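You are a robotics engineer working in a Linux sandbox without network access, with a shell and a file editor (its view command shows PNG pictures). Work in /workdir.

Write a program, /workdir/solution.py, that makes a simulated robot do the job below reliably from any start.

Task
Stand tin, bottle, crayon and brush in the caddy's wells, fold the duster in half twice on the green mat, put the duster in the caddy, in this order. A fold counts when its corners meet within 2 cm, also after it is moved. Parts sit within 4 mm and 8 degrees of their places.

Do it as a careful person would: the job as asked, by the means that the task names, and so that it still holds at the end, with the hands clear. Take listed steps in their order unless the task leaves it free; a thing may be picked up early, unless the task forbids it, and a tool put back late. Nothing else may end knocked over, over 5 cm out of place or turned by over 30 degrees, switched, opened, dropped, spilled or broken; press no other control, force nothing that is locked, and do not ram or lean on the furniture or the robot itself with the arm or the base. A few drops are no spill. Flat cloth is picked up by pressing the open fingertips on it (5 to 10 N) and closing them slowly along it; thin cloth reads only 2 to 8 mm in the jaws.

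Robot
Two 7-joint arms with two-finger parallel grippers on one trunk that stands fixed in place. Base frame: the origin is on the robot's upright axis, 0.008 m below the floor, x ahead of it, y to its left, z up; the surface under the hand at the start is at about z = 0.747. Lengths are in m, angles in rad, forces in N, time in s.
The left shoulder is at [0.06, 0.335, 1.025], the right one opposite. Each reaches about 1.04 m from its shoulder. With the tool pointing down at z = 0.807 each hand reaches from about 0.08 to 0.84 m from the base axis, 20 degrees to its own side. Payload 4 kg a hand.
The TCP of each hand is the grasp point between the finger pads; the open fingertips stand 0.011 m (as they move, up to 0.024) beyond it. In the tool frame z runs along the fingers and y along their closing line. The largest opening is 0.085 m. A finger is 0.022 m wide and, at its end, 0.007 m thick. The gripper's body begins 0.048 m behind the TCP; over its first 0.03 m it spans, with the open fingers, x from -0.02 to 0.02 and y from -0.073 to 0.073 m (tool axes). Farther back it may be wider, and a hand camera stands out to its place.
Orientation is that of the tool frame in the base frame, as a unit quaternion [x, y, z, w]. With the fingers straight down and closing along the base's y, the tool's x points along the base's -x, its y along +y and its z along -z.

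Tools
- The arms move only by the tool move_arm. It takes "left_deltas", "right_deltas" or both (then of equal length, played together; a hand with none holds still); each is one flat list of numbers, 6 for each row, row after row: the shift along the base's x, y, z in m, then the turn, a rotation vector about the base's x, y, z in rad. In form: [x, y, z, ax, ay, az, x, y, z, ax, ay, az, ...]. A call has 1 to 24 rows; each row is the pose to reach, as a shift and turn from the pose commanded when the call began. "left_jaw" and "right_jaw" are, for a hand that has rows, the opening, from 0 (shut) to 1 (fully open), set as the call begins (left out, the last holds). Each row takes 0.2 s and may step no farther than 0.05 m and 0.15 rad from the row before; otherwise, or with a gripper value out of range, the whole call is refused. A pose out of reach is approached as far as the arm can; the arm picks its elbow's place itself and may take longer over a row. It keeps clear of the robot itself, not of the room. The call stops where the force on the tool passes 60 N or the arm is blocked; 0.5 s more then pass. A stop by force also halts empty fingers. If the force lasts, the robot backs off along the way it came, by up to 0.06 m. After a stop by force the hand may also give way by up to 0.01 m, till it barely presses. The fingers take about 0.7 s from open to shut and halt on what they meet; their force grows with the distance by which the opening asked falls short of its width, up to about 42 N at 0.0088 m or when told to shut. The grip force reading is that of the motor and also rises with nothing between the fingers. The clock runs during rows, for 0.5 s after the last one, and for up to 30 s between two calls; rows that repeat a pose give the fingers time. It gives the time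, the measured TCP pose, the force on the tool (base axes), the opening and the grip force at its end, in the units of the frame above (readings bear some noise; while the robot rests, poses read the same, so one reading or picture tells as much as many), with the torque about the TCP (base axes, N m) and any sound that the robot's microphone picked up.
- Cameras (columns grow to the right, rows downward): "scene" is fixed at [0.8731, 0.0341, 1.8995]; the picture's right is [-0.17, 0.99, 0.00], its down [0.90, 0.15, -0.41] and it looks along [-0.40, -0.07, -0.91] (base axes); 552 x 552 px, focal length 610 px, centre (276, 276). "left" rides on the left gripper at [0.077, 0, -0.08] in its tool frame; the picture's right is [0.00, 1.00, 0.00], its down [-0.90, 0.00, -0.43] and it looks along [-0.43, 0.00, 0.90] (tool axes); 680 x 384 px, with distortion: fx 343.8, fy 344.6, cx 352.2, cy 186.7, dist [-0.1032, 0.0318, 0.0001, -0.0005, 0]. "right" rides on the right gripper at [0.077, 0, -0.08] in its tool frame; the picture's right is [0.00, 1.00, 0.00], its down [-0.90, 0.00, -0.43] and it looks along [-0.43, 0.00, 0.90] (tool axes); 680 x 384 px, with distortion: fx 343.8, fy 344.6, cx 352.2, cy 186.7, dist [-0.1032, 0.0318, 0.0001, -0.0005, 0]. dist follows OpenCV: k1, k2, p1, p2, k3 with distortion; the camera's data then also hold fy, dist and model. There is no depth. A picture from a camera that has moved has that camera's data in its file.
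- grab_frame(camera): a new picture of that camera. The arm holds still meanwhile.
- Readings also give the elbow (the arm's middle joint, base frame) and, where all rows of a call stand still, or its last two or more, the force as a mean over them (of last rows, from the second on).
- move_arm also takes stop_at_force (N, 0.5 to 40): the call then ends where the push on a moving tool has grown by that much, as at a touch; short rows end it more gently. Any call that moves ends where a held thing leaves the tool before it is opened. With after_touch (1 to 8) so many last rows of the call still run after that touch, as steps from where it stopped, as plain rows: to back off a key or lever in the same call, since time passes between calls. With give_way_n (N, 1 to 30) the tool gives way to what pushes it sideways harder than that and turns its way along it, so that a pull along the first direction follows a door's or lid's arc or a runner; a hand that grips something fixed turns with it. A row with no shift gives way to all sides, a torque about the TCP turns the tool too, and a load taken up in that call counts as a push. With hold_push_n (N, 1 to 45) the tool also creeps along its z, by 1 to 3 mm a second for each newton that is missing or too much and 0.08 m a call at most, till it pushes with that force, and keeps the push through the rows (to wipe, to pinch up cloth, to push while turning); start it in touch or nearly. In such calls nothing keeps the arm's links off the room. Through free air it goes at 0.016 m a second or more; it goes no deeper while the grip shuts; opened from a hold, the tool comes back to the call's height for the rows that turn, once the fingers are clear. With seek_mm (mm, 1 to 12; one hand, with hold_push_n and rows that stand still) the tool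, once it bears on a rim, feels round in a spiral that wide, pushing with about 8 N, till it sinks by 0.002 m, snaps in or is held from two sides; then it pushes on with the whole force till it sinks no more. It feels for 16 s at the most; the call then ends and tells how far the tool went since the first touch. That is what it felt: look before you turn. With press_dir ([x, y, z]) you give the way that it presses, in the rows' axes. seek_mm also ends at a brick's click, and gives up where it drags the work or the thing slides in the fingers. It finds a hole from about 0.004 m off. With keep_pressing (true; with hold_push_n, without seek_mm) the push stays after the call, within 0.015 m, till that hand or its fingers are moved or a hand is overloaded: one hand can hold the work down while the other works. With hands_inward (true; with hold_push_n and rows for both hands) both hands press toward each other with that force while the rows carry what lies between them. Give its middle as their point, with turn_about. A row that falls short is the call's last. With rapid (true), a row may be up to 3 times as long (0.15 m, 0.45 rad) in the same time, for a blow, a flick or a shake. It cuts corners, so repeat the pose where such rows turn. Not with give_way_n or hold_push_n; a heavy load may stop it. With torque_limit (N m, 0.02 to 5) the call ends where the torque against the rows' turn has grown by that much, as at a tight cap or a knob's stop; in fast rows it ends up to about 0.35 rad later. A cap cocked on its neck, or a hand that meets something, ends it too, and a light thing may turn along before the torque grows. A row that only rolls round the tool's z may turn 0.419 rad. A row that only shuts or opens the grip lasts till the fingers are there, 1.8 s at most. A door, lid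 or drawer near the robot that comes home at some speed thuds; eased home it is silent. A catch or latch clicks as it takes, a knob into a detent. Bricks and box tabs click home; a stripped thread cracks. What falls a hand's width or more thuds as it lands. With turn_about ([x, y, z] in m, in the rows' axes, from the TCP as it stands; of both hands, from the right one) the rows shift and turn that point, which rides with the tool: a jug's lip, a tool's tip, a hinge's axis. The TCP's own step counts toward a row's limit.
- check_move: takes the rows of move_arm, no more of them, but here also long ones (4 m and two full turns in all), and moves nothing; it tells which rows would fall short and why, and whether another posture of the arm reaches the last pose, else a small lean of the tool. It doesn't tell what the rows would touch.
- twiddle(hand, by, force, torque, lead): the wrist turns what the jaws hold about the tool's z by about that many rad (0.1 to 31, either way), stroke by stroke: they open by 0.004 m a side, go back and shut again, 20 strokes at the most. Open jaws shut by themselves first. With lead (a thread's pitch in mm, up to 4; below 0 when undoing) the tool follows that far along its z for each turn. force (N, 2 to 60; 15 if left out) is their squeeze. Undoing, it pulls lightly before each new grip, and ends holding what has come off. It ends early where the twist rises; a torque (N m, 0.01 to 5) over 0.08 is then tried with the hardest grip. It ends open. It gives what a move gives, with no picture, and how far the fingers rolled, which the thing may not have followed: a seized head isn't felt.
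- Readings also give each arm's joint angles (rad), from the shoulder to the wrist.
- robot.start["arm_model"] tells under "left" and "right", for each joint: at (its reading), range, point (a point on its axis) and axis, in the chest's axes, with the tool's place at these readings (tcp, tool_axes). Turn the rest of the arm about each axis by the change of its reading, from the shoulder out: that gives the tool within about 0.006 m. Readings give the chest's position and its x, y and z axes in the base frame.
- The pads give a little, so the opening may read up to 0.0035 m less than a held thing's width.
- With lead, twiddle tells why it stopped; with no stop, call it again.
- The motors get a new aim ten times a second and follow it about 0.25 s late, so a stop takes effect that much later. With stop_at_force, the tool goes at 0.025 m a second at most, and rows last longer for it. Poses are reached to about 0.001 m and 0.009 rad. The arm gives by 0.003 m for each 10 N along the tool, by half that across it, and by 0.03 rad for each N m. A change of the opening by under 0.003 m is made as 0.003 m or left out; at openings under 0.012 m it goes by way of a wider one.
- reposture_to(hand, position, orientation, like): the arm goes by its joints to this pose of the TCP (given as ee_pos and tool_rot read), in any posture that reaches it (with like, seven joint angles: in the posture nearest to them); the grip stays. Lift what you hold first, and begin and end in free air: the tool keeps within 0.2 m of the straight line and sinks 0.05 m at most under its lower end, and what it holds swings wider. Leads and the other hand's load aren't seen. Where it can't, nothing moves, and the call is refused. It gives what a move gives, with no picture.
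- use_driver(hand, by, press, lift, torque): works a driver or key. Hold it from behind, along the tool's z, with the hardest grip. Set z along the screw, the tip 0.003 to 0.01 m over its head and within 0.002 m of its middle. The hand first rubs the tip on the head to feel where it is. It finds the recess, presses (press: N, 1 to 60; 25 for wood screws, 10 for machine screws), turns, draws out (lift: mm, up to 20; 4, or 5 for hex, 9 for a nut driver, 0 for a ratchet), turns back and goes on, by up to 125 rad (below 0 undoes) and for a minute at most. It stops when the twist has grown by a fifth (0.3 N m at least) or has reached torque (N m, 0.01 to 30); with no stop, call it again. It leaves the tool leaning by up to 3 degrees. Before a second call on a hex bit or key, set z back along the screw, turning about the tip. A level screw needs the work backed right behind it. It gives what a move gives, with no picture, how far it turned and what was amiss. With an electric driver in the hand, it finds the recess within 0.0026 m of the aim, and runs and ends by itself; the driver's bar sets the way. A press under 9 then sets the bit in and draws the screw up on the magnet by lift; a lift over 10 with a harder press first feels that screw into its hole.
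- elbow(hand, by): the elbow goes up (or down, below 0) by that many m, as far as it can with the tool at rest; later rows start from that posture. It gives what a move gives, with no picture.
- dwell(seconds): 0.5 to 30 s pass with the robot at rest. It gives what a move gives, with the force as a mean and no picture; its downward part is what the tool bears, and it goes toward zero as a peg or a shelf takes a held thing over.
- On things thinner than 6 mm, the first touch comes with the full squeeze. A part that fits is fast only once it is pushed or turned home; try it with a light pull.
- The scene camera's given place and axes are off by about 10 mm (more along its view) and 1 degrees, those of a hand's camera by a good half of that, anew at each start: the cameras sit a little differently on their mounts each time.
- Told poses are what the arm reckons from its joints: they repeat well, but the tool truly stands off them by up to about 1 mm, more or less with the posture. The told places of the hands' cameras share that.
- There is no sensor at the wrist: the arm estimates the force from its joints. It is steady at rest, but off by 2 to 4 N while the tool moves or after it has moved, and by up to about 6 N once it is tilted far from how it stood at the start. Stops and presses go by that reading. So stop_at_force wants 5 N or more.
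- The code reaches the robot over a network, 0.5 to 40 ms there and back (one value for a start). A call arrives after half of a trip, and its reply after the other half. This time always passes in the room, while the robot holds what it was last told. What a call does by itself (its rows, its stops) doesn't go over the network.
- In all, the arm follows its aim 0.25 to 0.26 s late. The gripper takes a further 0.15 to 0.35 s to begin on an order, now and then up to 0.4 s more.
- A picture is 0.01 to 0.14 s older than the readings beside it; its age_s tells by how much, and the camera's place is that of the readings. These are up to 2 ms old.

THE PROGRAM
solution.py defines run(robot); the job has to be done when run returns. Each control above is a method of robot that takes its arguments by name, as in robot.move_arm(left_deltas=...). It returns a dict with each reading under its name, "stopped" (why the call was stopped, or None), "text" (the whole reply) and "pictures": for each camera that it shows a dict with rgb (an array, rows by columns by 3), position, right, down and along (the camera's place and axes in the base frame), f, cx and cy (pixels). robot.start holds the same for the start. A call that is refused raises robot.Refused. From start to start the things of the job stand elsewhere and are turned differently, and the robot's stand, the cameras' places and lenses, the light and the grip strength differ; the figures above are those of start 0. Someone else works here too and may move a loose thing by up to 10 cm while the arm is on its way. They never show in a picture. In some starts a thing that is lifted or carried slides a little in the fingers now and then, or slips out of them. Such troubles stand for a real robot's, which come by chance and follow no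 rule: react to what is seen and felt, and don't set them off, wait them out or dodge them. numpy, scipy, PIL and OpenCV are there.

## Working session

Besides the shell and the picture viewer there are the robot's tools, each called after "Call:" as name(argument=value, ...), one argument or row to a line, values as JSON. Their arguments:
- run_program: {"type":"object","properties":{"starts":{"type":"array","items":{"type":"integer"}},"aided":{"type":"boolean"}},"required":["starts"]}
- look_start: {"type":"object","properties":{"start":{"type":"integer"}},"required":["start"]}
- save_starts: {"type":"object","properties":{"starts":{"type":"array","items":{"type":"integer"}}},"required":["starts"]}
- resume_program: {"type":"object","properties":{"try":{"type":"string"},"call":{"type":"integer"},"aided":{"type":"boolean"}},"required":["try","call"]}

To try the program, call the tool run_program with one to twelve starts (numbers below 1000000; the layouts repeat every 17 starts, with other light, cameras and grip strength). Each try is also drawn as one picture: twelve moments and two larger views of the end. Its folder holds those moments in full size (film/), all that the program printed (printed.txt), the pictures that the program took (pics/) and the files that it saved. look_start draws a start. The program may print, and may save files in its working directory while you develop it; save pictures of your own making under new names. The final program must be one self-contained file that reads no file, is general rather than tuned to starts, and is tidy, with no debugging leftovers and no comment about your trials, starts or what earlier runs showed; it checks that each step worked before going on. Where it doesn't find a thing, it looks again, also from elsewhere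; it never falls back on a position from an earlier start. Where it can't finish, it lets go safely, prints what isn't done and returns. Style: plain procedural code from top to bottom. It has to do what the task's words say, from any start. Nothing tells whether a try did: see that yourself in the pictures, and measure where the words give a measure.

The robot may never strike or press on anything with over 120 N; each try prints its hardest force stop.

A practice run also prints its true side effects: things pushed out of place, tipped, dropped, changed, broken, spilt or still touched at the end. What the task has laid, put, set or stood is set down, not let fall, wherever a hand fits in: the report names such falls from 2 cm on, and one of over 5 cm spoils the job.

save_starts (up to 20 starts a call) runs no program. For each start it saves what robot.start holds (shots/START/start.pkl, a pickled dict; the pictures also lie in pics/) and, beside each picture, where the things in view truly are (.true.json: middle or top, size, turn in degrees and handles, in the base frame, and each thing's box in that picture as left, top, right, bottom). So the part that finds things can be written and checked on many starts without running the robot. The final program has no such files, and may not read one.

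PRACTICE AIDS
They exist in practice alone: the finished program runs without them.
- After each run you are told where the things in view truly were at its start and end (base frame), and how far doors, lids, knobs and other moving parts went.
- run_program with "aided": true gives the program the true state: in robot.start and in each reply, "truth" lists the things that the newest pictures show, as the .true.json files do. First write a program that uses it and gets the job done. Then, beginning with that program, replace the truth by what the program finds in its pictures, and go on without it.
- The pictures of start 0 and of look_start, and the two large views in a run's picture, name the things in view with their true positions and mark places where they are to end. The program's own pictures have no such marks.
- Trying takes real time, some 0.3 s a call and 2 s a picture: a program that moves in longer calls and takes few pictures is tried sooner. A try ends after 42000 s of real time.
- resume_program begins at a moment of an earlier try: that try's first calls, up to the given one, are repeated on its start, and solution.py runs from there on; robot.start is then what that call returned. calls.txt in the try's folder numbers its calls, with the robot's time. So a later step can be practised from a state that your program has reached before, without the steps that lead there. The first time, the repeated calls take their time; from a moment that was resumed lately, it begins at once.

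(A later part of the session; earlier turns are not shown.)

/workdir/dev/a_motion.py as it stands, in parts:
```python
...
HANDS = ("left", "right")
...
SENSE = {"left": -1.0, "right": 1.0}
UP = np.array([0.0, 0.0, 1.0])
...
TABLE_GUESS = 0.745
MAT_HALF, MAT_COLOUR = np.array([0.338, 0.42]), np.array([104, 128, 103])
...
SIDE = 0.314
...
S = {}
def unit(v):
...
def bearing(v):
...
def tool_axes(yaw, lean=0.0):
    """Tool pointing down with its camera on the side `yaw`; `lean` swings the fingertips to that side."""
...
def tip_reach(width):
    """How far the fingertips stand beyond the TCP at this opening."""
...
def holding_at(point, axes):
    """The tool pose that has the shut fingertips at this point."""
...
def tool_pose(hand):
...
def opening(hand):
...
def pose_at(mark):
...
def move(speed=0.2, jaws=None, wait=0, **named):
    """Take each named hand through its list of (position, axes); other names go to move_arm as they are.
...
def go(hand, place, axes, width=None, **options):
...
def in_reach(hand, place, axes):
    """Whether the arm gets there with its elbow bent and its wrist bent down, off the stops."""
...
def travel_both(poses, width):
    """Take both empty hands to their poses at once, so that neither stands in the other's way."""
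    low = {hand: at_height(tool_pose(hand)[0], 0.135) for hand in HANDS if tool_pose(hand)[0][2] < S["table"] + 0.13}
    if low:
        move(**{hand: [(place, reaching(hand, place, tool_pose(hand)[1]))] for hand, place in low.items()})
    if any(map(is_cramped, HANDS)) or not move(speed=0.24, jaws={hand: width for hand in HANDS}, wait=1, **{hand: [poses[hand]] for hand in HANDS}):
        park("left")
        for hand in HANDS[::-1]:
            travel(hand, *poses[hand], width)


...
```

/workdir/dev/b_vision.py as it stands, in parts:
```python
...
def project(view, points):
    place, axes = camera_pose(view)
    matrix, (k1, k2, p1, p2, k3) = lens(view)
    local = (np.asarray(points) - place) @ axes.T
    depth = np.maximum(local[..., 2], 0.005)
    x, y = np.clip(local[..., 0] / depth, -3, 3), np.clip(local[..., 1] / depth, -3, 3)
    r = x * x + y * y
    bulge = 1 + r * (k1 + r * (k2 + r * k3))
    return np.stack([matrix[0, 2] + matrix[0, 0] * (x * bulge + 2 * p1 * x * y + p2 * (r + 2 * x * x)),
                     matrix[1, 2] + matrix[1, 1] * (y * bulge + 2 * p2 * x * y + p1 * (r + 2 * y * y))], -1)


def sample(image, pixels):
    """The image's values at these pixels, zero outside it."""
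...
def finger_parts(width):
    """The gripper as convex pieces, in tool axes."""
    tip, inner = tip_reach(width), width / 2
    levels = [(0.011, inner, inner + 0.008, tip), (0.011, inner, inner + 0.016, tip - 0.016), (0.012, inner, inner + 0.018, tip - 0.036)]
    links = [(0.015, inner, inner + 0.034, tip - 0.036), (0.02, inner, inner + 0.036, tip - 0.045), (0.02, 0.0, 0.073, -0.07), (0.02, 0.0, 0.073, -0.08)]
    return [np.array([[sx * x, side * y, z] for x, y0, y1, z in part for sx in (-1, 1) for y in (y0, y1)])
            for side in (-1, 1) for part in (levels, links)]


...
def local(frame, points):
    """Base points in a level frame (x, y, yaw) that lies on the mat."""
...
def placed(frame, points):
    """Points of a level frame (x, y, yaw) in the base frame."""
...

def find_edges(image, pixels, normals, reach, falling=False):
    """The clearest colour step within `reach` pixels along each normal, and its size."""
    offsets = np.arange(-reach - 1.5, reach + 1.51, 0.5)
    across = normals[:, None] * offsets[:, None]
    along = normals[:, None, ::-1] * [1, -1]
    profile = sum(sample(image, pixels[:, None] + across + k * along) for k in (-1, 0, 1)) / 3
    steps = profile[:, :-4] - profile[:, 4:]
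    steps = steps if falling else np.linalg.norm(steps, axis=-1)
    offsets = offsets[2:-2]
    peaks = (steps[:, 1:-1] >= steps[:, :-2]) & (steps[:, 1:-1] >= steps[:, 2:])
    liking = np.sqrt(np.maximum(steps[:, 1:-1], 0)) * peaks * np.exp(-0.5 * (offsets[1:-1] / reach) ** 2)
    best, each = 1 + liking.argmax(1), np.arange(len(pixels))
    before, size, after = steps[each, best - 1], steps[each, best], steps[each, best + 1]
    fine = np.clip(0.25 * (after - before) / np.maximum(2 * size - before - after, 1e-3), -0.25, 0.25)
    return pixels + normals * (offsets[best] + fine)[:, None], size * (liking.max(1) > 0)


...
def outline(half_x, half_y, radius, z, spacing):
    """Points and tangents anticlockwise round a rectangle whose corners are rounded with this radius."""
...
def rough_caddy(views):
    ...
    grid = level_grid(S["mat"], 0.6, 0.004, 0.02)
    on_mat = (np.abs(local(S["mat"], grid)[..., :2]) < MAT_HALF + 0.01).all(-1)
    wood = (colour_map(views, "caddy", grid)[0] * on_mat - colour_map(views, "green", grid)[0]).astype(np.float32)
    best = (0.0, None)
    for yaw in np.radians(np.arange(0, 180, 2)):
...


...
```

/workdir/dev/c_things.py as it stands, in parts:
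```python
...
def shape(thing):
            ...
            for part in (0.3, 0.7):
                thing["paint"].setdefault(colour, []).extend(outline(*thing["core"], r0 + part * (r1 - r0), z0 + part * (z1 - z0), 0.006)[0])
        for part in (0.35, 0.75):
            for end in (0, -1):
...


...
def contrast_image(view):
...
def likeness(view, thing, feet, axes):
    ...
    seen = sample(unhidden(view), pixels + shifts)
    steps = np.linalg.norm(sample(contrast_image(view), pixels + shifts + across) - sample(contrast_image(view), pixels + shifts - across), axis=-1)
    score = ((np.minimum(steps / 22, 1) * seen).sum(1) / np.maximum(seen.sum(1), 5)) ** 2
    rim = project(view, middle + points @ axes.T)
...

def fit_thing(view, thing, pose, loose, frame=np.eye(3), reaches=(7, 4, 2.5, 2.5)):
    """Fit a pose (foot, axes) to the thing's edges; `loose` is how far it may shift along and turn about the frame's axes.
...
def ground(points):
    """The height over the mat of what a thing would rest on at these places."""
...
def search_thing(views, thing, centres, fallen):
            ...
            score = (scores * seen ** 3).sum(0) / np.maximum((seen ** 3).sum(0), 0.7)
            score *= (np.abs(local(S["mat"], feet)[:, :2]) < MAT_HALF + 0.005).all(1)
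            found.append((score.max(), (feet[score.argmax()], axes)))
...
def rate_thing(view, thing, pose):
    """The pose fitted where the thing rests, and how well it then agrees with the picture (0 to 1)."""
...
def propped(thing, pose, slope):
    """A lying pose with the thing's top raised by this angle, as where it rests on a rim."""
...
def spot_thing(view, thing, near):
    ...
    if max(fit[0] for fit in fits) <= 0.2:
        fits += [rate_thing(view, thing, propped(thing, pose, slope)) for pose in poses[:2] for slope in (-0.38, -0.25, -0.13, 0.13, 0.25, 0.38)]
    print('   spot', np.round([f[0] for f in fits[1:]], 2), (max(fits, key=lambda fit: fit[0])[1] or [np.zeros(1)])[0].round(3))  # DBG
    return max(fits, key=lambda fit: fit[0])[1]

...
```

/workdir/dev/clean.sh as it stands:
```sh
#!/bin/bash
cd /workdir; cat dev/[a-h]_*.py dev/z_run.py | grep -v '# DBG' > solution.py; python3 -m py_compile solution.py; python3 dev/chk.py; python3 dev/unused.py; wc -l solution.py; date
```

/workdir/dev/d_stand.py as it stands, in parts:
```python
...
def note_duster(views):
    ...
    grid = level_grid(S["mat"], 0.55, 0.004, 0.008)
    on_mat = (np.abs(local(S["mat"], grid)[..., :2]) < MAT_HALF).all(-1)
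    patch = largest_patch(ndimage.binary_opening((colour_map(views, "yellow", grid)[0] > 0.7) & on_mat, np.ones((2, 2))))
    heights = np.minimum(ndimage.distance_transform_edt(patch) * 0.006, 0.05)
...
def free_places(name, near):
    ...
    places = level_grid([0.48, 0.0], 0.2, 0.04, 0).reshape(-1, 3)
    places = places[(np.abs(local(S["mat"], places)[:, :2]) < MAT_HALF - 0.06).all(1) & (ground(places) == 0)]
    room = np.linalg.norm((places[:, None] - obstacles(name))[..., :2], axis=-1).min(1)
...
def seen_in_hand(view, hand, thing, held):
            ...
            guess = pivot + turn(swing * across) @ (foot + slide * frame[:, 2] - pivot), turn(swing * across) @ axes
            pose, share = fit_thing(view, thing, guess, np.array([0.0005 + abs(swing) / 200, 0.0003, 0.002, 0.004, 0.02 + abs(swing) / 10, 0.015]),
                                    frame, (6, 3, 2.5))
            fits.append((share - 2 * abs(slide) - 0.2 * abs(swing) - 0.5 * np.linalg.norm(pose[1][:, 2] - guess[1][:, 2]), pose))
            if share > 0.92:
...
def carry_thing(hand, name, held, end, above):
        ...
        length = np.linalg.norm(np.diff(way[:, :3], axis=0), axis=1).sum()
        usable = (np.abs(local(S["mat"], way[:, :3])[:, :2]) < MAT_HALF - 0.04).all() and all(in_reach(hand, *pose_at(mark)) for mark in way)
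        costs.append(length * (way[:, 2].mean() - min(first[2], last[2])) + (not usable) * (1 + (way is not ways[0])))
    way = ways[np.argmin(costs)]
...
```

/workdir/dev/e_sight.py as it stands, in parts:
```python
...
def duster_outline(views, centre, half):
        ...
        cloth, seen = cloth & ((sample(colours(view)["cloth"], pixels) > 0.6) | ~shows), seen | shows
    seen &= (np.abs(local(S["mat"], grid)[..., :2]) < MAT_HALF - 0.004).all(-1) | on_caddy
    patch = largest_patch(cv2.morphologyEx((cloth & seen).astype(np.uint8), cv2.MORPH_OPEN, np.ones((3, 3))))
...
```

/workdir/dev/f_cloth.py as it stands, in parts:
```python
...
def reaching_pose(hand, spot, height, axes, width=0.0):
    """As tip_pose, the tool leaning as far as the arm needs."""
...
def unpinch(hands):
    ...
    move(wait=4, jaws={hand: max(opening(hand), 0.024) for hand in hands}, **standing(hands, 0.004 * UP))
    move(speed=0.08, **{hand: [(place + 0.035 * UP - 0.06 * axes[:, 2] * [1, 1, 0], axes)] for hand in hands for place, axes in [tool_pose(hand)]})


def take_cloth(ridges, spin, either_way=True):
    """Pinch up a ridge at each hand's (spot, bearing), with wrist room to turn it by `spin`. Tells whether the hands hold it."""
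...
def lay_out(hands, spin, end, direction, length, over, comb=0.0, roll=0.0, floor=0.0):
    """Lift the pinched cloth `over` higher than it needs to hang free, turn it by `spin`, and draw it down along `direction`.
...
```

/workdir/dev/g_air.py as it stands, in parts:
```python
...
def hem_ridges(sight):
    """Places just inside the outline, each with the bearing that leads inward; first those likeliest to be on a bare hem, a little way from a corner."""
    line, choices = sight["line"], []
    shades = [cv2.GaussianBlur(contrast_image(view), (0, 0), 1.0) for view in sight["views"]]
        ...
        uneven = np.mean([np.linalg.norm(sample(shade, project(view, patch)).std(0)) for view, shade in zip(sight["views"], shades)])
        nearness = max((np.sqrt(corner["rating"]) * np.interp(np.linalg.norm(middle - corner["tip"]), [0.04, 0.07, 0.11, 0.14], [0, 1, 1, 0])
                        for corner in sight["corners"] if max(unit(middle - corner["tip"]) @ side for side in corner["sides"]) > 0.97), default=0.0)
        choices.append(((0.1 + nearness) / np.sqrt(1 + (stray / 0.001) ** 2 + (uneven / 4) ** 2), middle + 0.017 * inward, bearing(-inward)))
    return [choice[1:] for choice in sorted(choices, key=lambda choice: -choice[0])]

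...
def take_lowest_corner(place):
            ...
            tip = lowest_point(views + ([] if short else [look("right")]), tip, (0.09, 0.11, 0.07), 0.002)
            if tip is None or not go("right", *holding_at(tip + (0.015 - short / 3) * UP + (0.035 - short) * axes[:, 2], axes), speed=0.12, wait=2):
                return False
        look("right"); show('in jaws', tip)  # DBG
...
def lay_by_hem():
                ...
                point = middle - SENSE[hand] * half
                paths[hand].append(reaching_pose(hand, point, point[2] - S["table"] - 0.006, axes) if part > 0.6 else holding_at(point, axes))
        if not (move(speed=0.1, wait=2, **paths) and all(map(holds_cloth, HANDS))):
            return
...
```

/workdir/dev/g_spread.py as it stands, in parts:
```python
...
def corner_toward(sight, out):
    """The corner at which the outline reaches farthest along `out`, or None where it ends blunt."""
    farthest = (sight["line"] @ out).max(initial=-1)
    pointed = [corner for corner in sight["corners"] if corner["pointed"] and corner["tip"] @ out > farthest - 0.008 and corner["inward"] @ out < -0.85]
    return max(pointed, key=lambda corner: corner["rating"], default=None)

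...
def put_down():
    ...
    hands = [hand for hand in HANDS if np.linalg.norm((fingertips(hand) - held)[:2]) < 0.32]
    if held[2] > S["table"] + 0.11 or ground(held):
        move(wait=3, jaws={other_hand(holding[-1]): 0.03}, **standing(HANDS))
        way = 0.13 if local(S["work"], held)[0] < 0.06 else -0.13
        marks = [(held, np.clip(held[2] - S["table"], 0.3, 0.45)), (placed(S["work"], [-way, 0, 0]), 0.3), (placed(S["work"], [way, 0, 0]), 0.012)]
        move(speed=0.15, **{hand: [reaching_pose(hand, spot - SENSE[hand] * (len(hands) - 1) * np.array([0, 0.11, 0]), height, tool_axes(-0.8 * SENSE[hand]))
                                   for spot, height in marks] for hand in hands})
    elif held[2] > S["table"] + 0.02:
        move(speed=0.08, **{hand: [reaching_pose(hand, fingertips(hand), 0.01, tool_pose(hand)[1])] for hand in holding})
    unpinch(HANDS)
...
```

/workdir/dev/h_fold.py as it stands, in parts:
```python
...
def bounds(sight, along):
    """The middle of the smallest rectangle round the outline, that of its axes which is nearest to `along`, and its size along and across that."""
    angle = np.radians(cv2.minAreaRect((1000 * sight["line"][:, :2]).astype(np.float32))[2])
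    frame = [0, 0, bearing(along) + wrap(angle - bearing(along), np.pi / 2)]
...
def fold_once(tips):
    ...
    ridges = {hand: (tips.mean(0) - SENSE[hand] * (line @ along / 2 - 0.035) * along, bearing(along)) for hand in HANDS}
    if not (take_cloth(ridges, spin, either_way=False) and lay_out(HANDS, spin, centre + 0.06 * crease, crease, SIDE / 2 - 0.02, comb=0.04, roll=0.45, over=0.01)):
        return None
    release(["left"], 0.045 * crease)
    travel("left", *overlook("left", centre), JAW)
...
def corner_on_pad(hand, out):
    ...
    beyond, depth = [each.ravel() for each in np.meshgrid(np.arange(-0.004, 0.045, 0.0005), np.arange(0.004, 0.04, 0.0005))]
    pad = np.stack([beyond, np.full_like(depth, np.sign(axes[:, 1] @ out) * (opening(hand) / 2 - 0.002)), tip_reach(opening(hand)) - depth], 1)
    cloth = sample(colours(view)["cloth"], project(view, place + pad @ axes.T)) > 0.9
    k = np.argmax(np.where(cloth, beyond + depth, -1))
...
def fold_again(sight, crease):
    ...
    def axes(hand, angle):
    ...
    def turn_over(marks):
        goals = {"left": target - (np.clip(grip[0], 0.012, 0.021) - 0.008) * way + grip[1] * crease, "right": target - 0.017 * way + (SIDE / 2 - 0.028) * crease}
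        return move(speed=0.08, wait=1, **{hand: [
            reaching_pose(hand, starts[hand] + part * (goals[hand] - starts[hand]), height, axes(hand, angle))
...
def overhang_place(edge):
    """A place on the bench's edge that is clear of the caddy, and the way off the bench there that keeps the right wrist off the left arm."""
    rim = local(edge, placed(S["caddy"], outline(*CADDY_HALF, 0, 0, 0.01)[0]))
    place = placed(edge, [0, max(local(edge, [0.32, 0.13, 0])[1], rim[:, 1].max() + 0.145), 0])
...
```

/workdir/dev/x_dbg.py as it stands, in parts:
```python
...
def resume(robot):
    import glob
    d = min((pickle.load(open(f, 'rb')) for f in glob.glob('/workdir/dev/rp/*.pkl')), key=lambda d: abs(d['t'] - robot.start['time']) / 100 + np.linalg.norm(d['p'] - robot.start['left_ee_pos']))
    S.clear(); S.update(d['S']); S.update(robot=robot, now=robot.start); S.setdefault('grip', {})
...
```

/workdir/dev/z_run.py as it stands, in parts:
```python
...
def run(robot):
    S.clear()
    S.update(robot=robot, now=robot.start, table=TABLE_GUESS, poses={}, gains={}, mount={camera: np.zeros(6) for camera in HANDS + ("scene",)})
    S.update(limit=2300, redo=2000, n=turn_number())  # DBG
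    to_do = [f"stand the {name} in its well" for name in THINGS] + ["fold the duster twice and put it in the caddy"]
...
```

```bash
cd /workdir && cat > /tmp/p.py <<'EOF'
import sys; sys.path.insert(0,'/workdir/dev'); from sub import *
sub('a_motion.py','''    if any(map(is_cramped, HANDS)) or not move(speed=0.24, jaws={hand: width for hand in HANDS}, wait=1, **{hand: [poses[hand]] for hand in HANDS}):
''','''    paths = {hand: [poses[hand]] for hand in HANDS}
    if any(map(is_cramped, HANDS)) or not move(speed=0.24, jaws=dict.fromkeys(HANDS, width), wait=1, **paths):
''')
sub('b_vision.py','''    links = [(0.015, inner, inner + 0.034, tip - 0.036), (0.02, inner, inner + 0.036, tip - 0.045), (0.02, 0.0, 0.073, -0.07), (0.02, 0.0, 0.073, -0.08)]
''','''    links = [(0.015, inner, inner + 0.034, tip - 0.036), (0.02, inner, inner + 0.036, tip - 0.045),
             (0.02, 0.0, 0.073, -0.07), (0.02, 0.0, 0.073, -0.08)]
''')
sub('c_things.py','''                thing["paint"].setdefault(colour, []).extend(outline(*thing["core"], r0 + part * (r1 - r0), z0 + part * (z1 - z0), 0.006)[0])
''','''                band = outline(*thing["core"], r0 + part * (r1 - r0), z0 + part * (z1 - z0), 0.006)[0]
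                thing["paint"].setdefault(colour, []).extend(band)
''')
sub('c_things.py','''    steps = np.linalg.norm(sample(contrast_image(view), pixels + shifts + across) - sample(contrast_image(view), pixels + shifts - across), axis=-1)
''','''    one_side, other_side = [sample(contrast_image(view), pixels + shifts + side * across) for side in (1, -1)]
    steps = np.linalg.norm(one_side - other_side, axis=-1)
''')
sub('c_things.py','''        fits += [rate_thing(view, thing, propped(thing, pose, slope)) for pose in poses[:2] for slope in (-0.38, -0.25, -0.13, 0.13, 0.25, 0.38)]
''','''        fits += [rate_thing(view, thing, propped(thing, pose, slope))
                 for pose in poses[:2] for slope in (-0.38, -0.25, -0.13, 0.13, 0.25, 0.38)]
''')
sub('d_stand.py','''            pose, share = fit_thing(view, thing, guess, np.array([0.0005 + abs(swing) / 200, 0.0003, 0.002, 0.004, 0.02 + abs(swing) / 10, 0.015]),
                                    frame, (6, 3, 2.5))
''','''            loose = np.array([0.0005 + abs(swing) / 200, 0.0003, 0.002, 0.004, 0.02 + abs(swing) / 10, 0.015])
            pose, share = fit_thing(view, thing, guess, loose, frame, (6, 3, 2.5))
''')
sub('d_stand.py','''        usable = (np.abs(local(S["mat"], way[:, :3])[:, :2]) < MAT_HALF - 0.04).all() and all(in_reach(hand, *pose_at(mark)) for mark in way)
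''','''        usable = on_mat(way[:, :3], 0.04).all() and all(in_reach(hand, *pose_at(mark)) for mark in way)
''')
sub('b_vision.py','''def find_edges(''','''def on_mat(points, margin):
    """Which of these points are over the mat, at least `margin` from its edges."""
    return (np.abs(local(S["mat"], points)[..., :2]) < MAT_HALF - margin).all(-1)


def find_edges(''')
sub('b_vision.py','''    on_mat = (np.abs(local(S["mat"], grid)[..., :2]) < MAT_HALF + 0.01).all(-1)
''','')
sub('b_vision.py','[0] * on_mat - ','[0] * on_mat(grid, -0.01) - ')
sub('c_things.py','(np.abs(local(S["mat"], feet)[:, :2]) < MAT_HALF + 0.005).all(1)','on_mat(feet, -0.005)')
sub('d_stand.py','''    on_mat = (np.abs(local(S["mat"], grid)[..., :2]) < MAT_HALF).all(-1)
''','')
sub('d_stand.py','> 0.7) & on_mat, ','> 0.7) & on_mat(grid, 0.0), ')
sub('d_stand.py','(np.abs(local(S["mat"], places)[:, :2]) < MAT_HALF - 0.06).all(1)','on_mat(places, 0.06)')
sub('e_sight.py','(np.abs(local(S["mat"], grid)[..., :2]) < MAT_HALF - 0.004).all(-1)','on_mat(grid, 0.004)')
sub('f_cloth.py','''    move(speed=0.08, **{hand: [(place + 0.035 * UP - 0.06 * axes[:, 2] * [1, 1, 0], axes)] for hand in hands for place, axes in [tool_pose(hand)]})
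''','''    poses = {hand: tool_pose(hand) for hand in hands}
    move(speed=0.08, **{hand: [(place + 0.035 * UP - 0.06 * axes[:, 2] * [1, 1, 0], axes)] for hand, (place, axes) in poses.items()})
''')
sub('g_air.py','''    """Places just inside the outline, each with the bearing that leads inward; first those likeliest to be on a bare hem, a little way from a corner."""
''','''    """Places just inside the outline, each with the bearing of a ridge across it.

    Those come first that are likeliest to be on a bare hem, a little way from a corner."""
''')
sub('g_air.py','''        nearness = max((np.sqrt(corner["rating"]) * np.interp(np.linalg.norm(middle - corner["tip"]), [0.04, 0.07, 0.11, 0.14], [0, 1, 1, 0])
                        for corner in sight["corners"] if max(unit(middle - corner["tip"]) @ side for side in corner["sides"]) > 0.97), default=0.0)
        choices.append(((0.1 + nearness) / np.sqrt(1 + (stray / 0.001) ** 2 + (uneven / 4) ** 2), middle + 0.017 * inward, bearing(-inward)))
''','''        ends = [corner for corner in sight["corners"] if max(unit(middle - corner["tip"]) @ side for side in corner["sides"]) > 0.97]
        nearness = max((np.sqrt(end["rating"]) * np.interp(np.linalg.norm(middle - end["tip"]), [0.04, 0.07, 0.11, 0.14], [0, 1, 1, 0])
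                        for end in ends), default=0.0)
        liking = (0.1 + nearness) / np.sqrt(1 + (stray / 0.001) ** 2 + (uneven / 4) ** 2)
        choices.append((liking, middle + 0.017 * inward, bearing(-inward)))
''')
sub('g_air.py','''            if tip is None or not go("right", *holding_at(tip + (0.015 - short / 3) * UP + (0.035 - short) * axes[:, 2], axes), speed=0.12, wait=2):
''','''            offset = (0.015 - short / 3) * UP + (0.035 - short) * axes[:, 2]
            if tip is None or not go("right", *holding_at(tip + offset, axes), speed=0.12, wait=2):
''')
sub('g_air.py','''                paths[hand].append(reaching_pose(hand, point, point[2] - S["table"] - 0.006, axes) if part > 0.6 else holding_at(point, axes))
''','''                height = point[2] - S["table"] - 0.006
                paths[hand].append(reaching_pose(hand, point, height, axes) if part > 0.6 else holding_at(point, axes))
''')
sub('g_spread.py','''    farthest = (sight["line"] @ out).max(initial=-1)
    pointed = [corner for corner in sight["corners"] if corner["pointed"] and corner["tip"] @ out > farthest - 0.008 and corner["inward"] @ out < -0.85]
''','''    end = (sight["line"] @ out).max(initial=-1)
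    pointed = [each for each in sight["corners"] if each["pointed"] and each["tip"] @ out > end - 0.008 and each["inward"] @ out < -0.85]
''')
sub('g_spread.py','''        marks = [(held, np.clip(held[2] - S["table"], 0.3, 0.45)), (placed(S["work"], [-way, 0, 0]), 0.3), (placed(S["work"], [way, 0, 0]), 0.012)]
        move(speed=0.15, **{hand: [reaching_pose(hand, spot - SENSE[hand] * (len(hands) - 1) * np.array([0, 0.11, 0]), height, tool_axes(-0.8 * SENSE[hand]))
''','''        marks = [(held, np.clip(held[2] - S["table"], 0.3, 0.45)),
                 (placed(S["work"], [-way, 0, 0]), 0.3), (placed(S["work"], [way, 0, 0]), 0.012)]
        apart = (len(hands) - 1) * np.array([0, 0.11, 0])
        move(speed=0.15, **{hand: [reaching_pose(hand, spot - SENSE[hand] * apart, height, tool_axes(-0.8 * SENSE[hand]))
''')
sub('g_spread.py','''    if held[2] > S["table"] + 0.11 or ground(held):
''','''    if holding and (held[2] > S["table"] + 0.11 or ground(held)):
''')
sub('h_fold.py','''    """The middle of the smallest rectangle round the outline, that of its axes which is nearest to `along`, and its size along and across that."""
''','''    """The smallest rectangle round the outline: its middle, its axis nearest to `along`, and its size along and across that."""
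''')
sub('h_fold.py','''    if not (take_cloth(ridges, spin, either_way=False) and lay_out(HANDS, spin, centre + 0.06 * crease, crease, SIDE / 2 - 0.02, comb=0.04, roll=0.45, over=0.01)):
''','''    if not (take_cloth(ridges, spin, either_way=False)
            and lay_out(HANDS, spin, centre + 0.06 * crease, crease, SIDE / 2 - 0.02, over=0.01, comb=0.04, roll=0.45)):
''')
sub('h_fold.py','''    pad = np.stack([beyond, np.full_like(depth, np.sign(axes[:, 1] @ out) * (opening(hand) / 2 - 0.002)), tip_reach(opening(hand)) - depth], 1)
''','''    face = np.sign(axes[:, 1] @ out) * (opening(hand) / 2 - 0.002)
    pad = np.stack([beyond, np.full_like(depth, face), tip_reach(opening(hand)) - depth], 1)
''')
sub('h_fold.py','''way + grip[1] * crease, "right": target''','''way + grip[1] * crease,
                 "right": target''')
sub('h_fold.py','''    """A place on the bench's edge that is clear of the caddy, and the way off the bench there that keeps the right wrist off the left arm."""
''','''    """A place on the bench's edge clear of the caddy, and a way off the bench there that keeps the right wrist off the left arm."""
''')
sub('z_run.py','''    S.update(robot=robot, now=robot.start, table=TABLE_GUESS, poses={}, gains={}, mount={camera: np.zeros(6) for camera in HANDS + ("scene",)})
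''','''    S.update(robot=robot, now=robot.start, table=TABLE_GUESS, poses={}, gains={})
    S["mount"] = {camera: np.zeros(6) for camera in HANDS + ("scene",)}
''')
sub('b_vision.py','''    local = (np.asarray(points) - place) @ axes.T
    depth = np.maximum(local[..., 2], 0.005)
    x, y = np.clip(local[..., 0] / depth, -3, 3), np.clip(local[..., 1] / depth, -3, 3)
''','''    own = (np.asarray(points) - place) @ axes.T
    depth = np.maximum(own[..., 2], 0.005)
    x, y = np.clip(own[..., 0] / depth, -3, 3), np.clip(own[..., 1] / depth, -3, 3)
''')
EOF
python3 /tmp/p.py; dev/clean.sh; grep -n "on_mat" solution.py | cut -c1-150; tail -32 solution.py; cp solution.py bak/clean_134.py
```

```text
longest line 140 over 150: 0
2037 solution.py
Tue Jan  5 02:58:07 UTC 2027
424:def on_mat(points, margin):
545:    wood = (colour_map(views, "caddy", grid)[0] * on_mat(grid, -0.01) - colour_map(views, "green", grid)[0]).astype(np.float32)
746:            score *= on_mat(feet, -0.005)
876:    patch = largest_patch(ndimage.binary_opening((colour_map(views, "yellow", grid)[0] > 0.7) & on_mat(grid, 0.0), np.ones((2, 2))))
963:    places = places[on_mat(places, 0.06) & (ground(places) == 0)]
1138:        usable = on_mat(way[:, :3], 0.04).all() and all(in_reach(hand, *pose_at(mark)) for mark in way)
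1235:    seen &= on_mat(grid, 0.004) | on_caddy


# ---------------------------------------------------------------- the job

def give_up():
    """Lower what the hands still hold till it bears, and let go of it."""
    for hand in HANDS:
        if ONE_LAYER < opening(hand) < 0.06:
            shift(hand, min(S["table"] + 0.01 - fingertips(hand)[2], 0) * UP, stop_at_force=6)
            let_go(hand, opening(hand))


def run(robot):
    S.clear()
    S.update(robot=robot, now=robot.start, table=TABLE_GUESS, poses={}, gains={})
    S["mount"] = {camera: np.zeros(6) for camera in HANDS + ("scene",)}
    to_do = [f"stand the {name} in its well" for name in THINGS] + ["fold the duster twice and put it in the caddy"]
    try:
        learn_bench()
        for name in THINGS:
            stand_thing(name)
            to_do.pop(0)
        put_duster_away()
        to_do.pop(0)
        to_do += [f"stand the {name} in its well" for name in THINGS if not stands_in_well(name)]
    except Exception as trouble:
        print("Stopped:", trouble)
        give_up()
    for hand in HANDS:
        park(hand)
    for step in to_do:
        print("Not done:", step)
```

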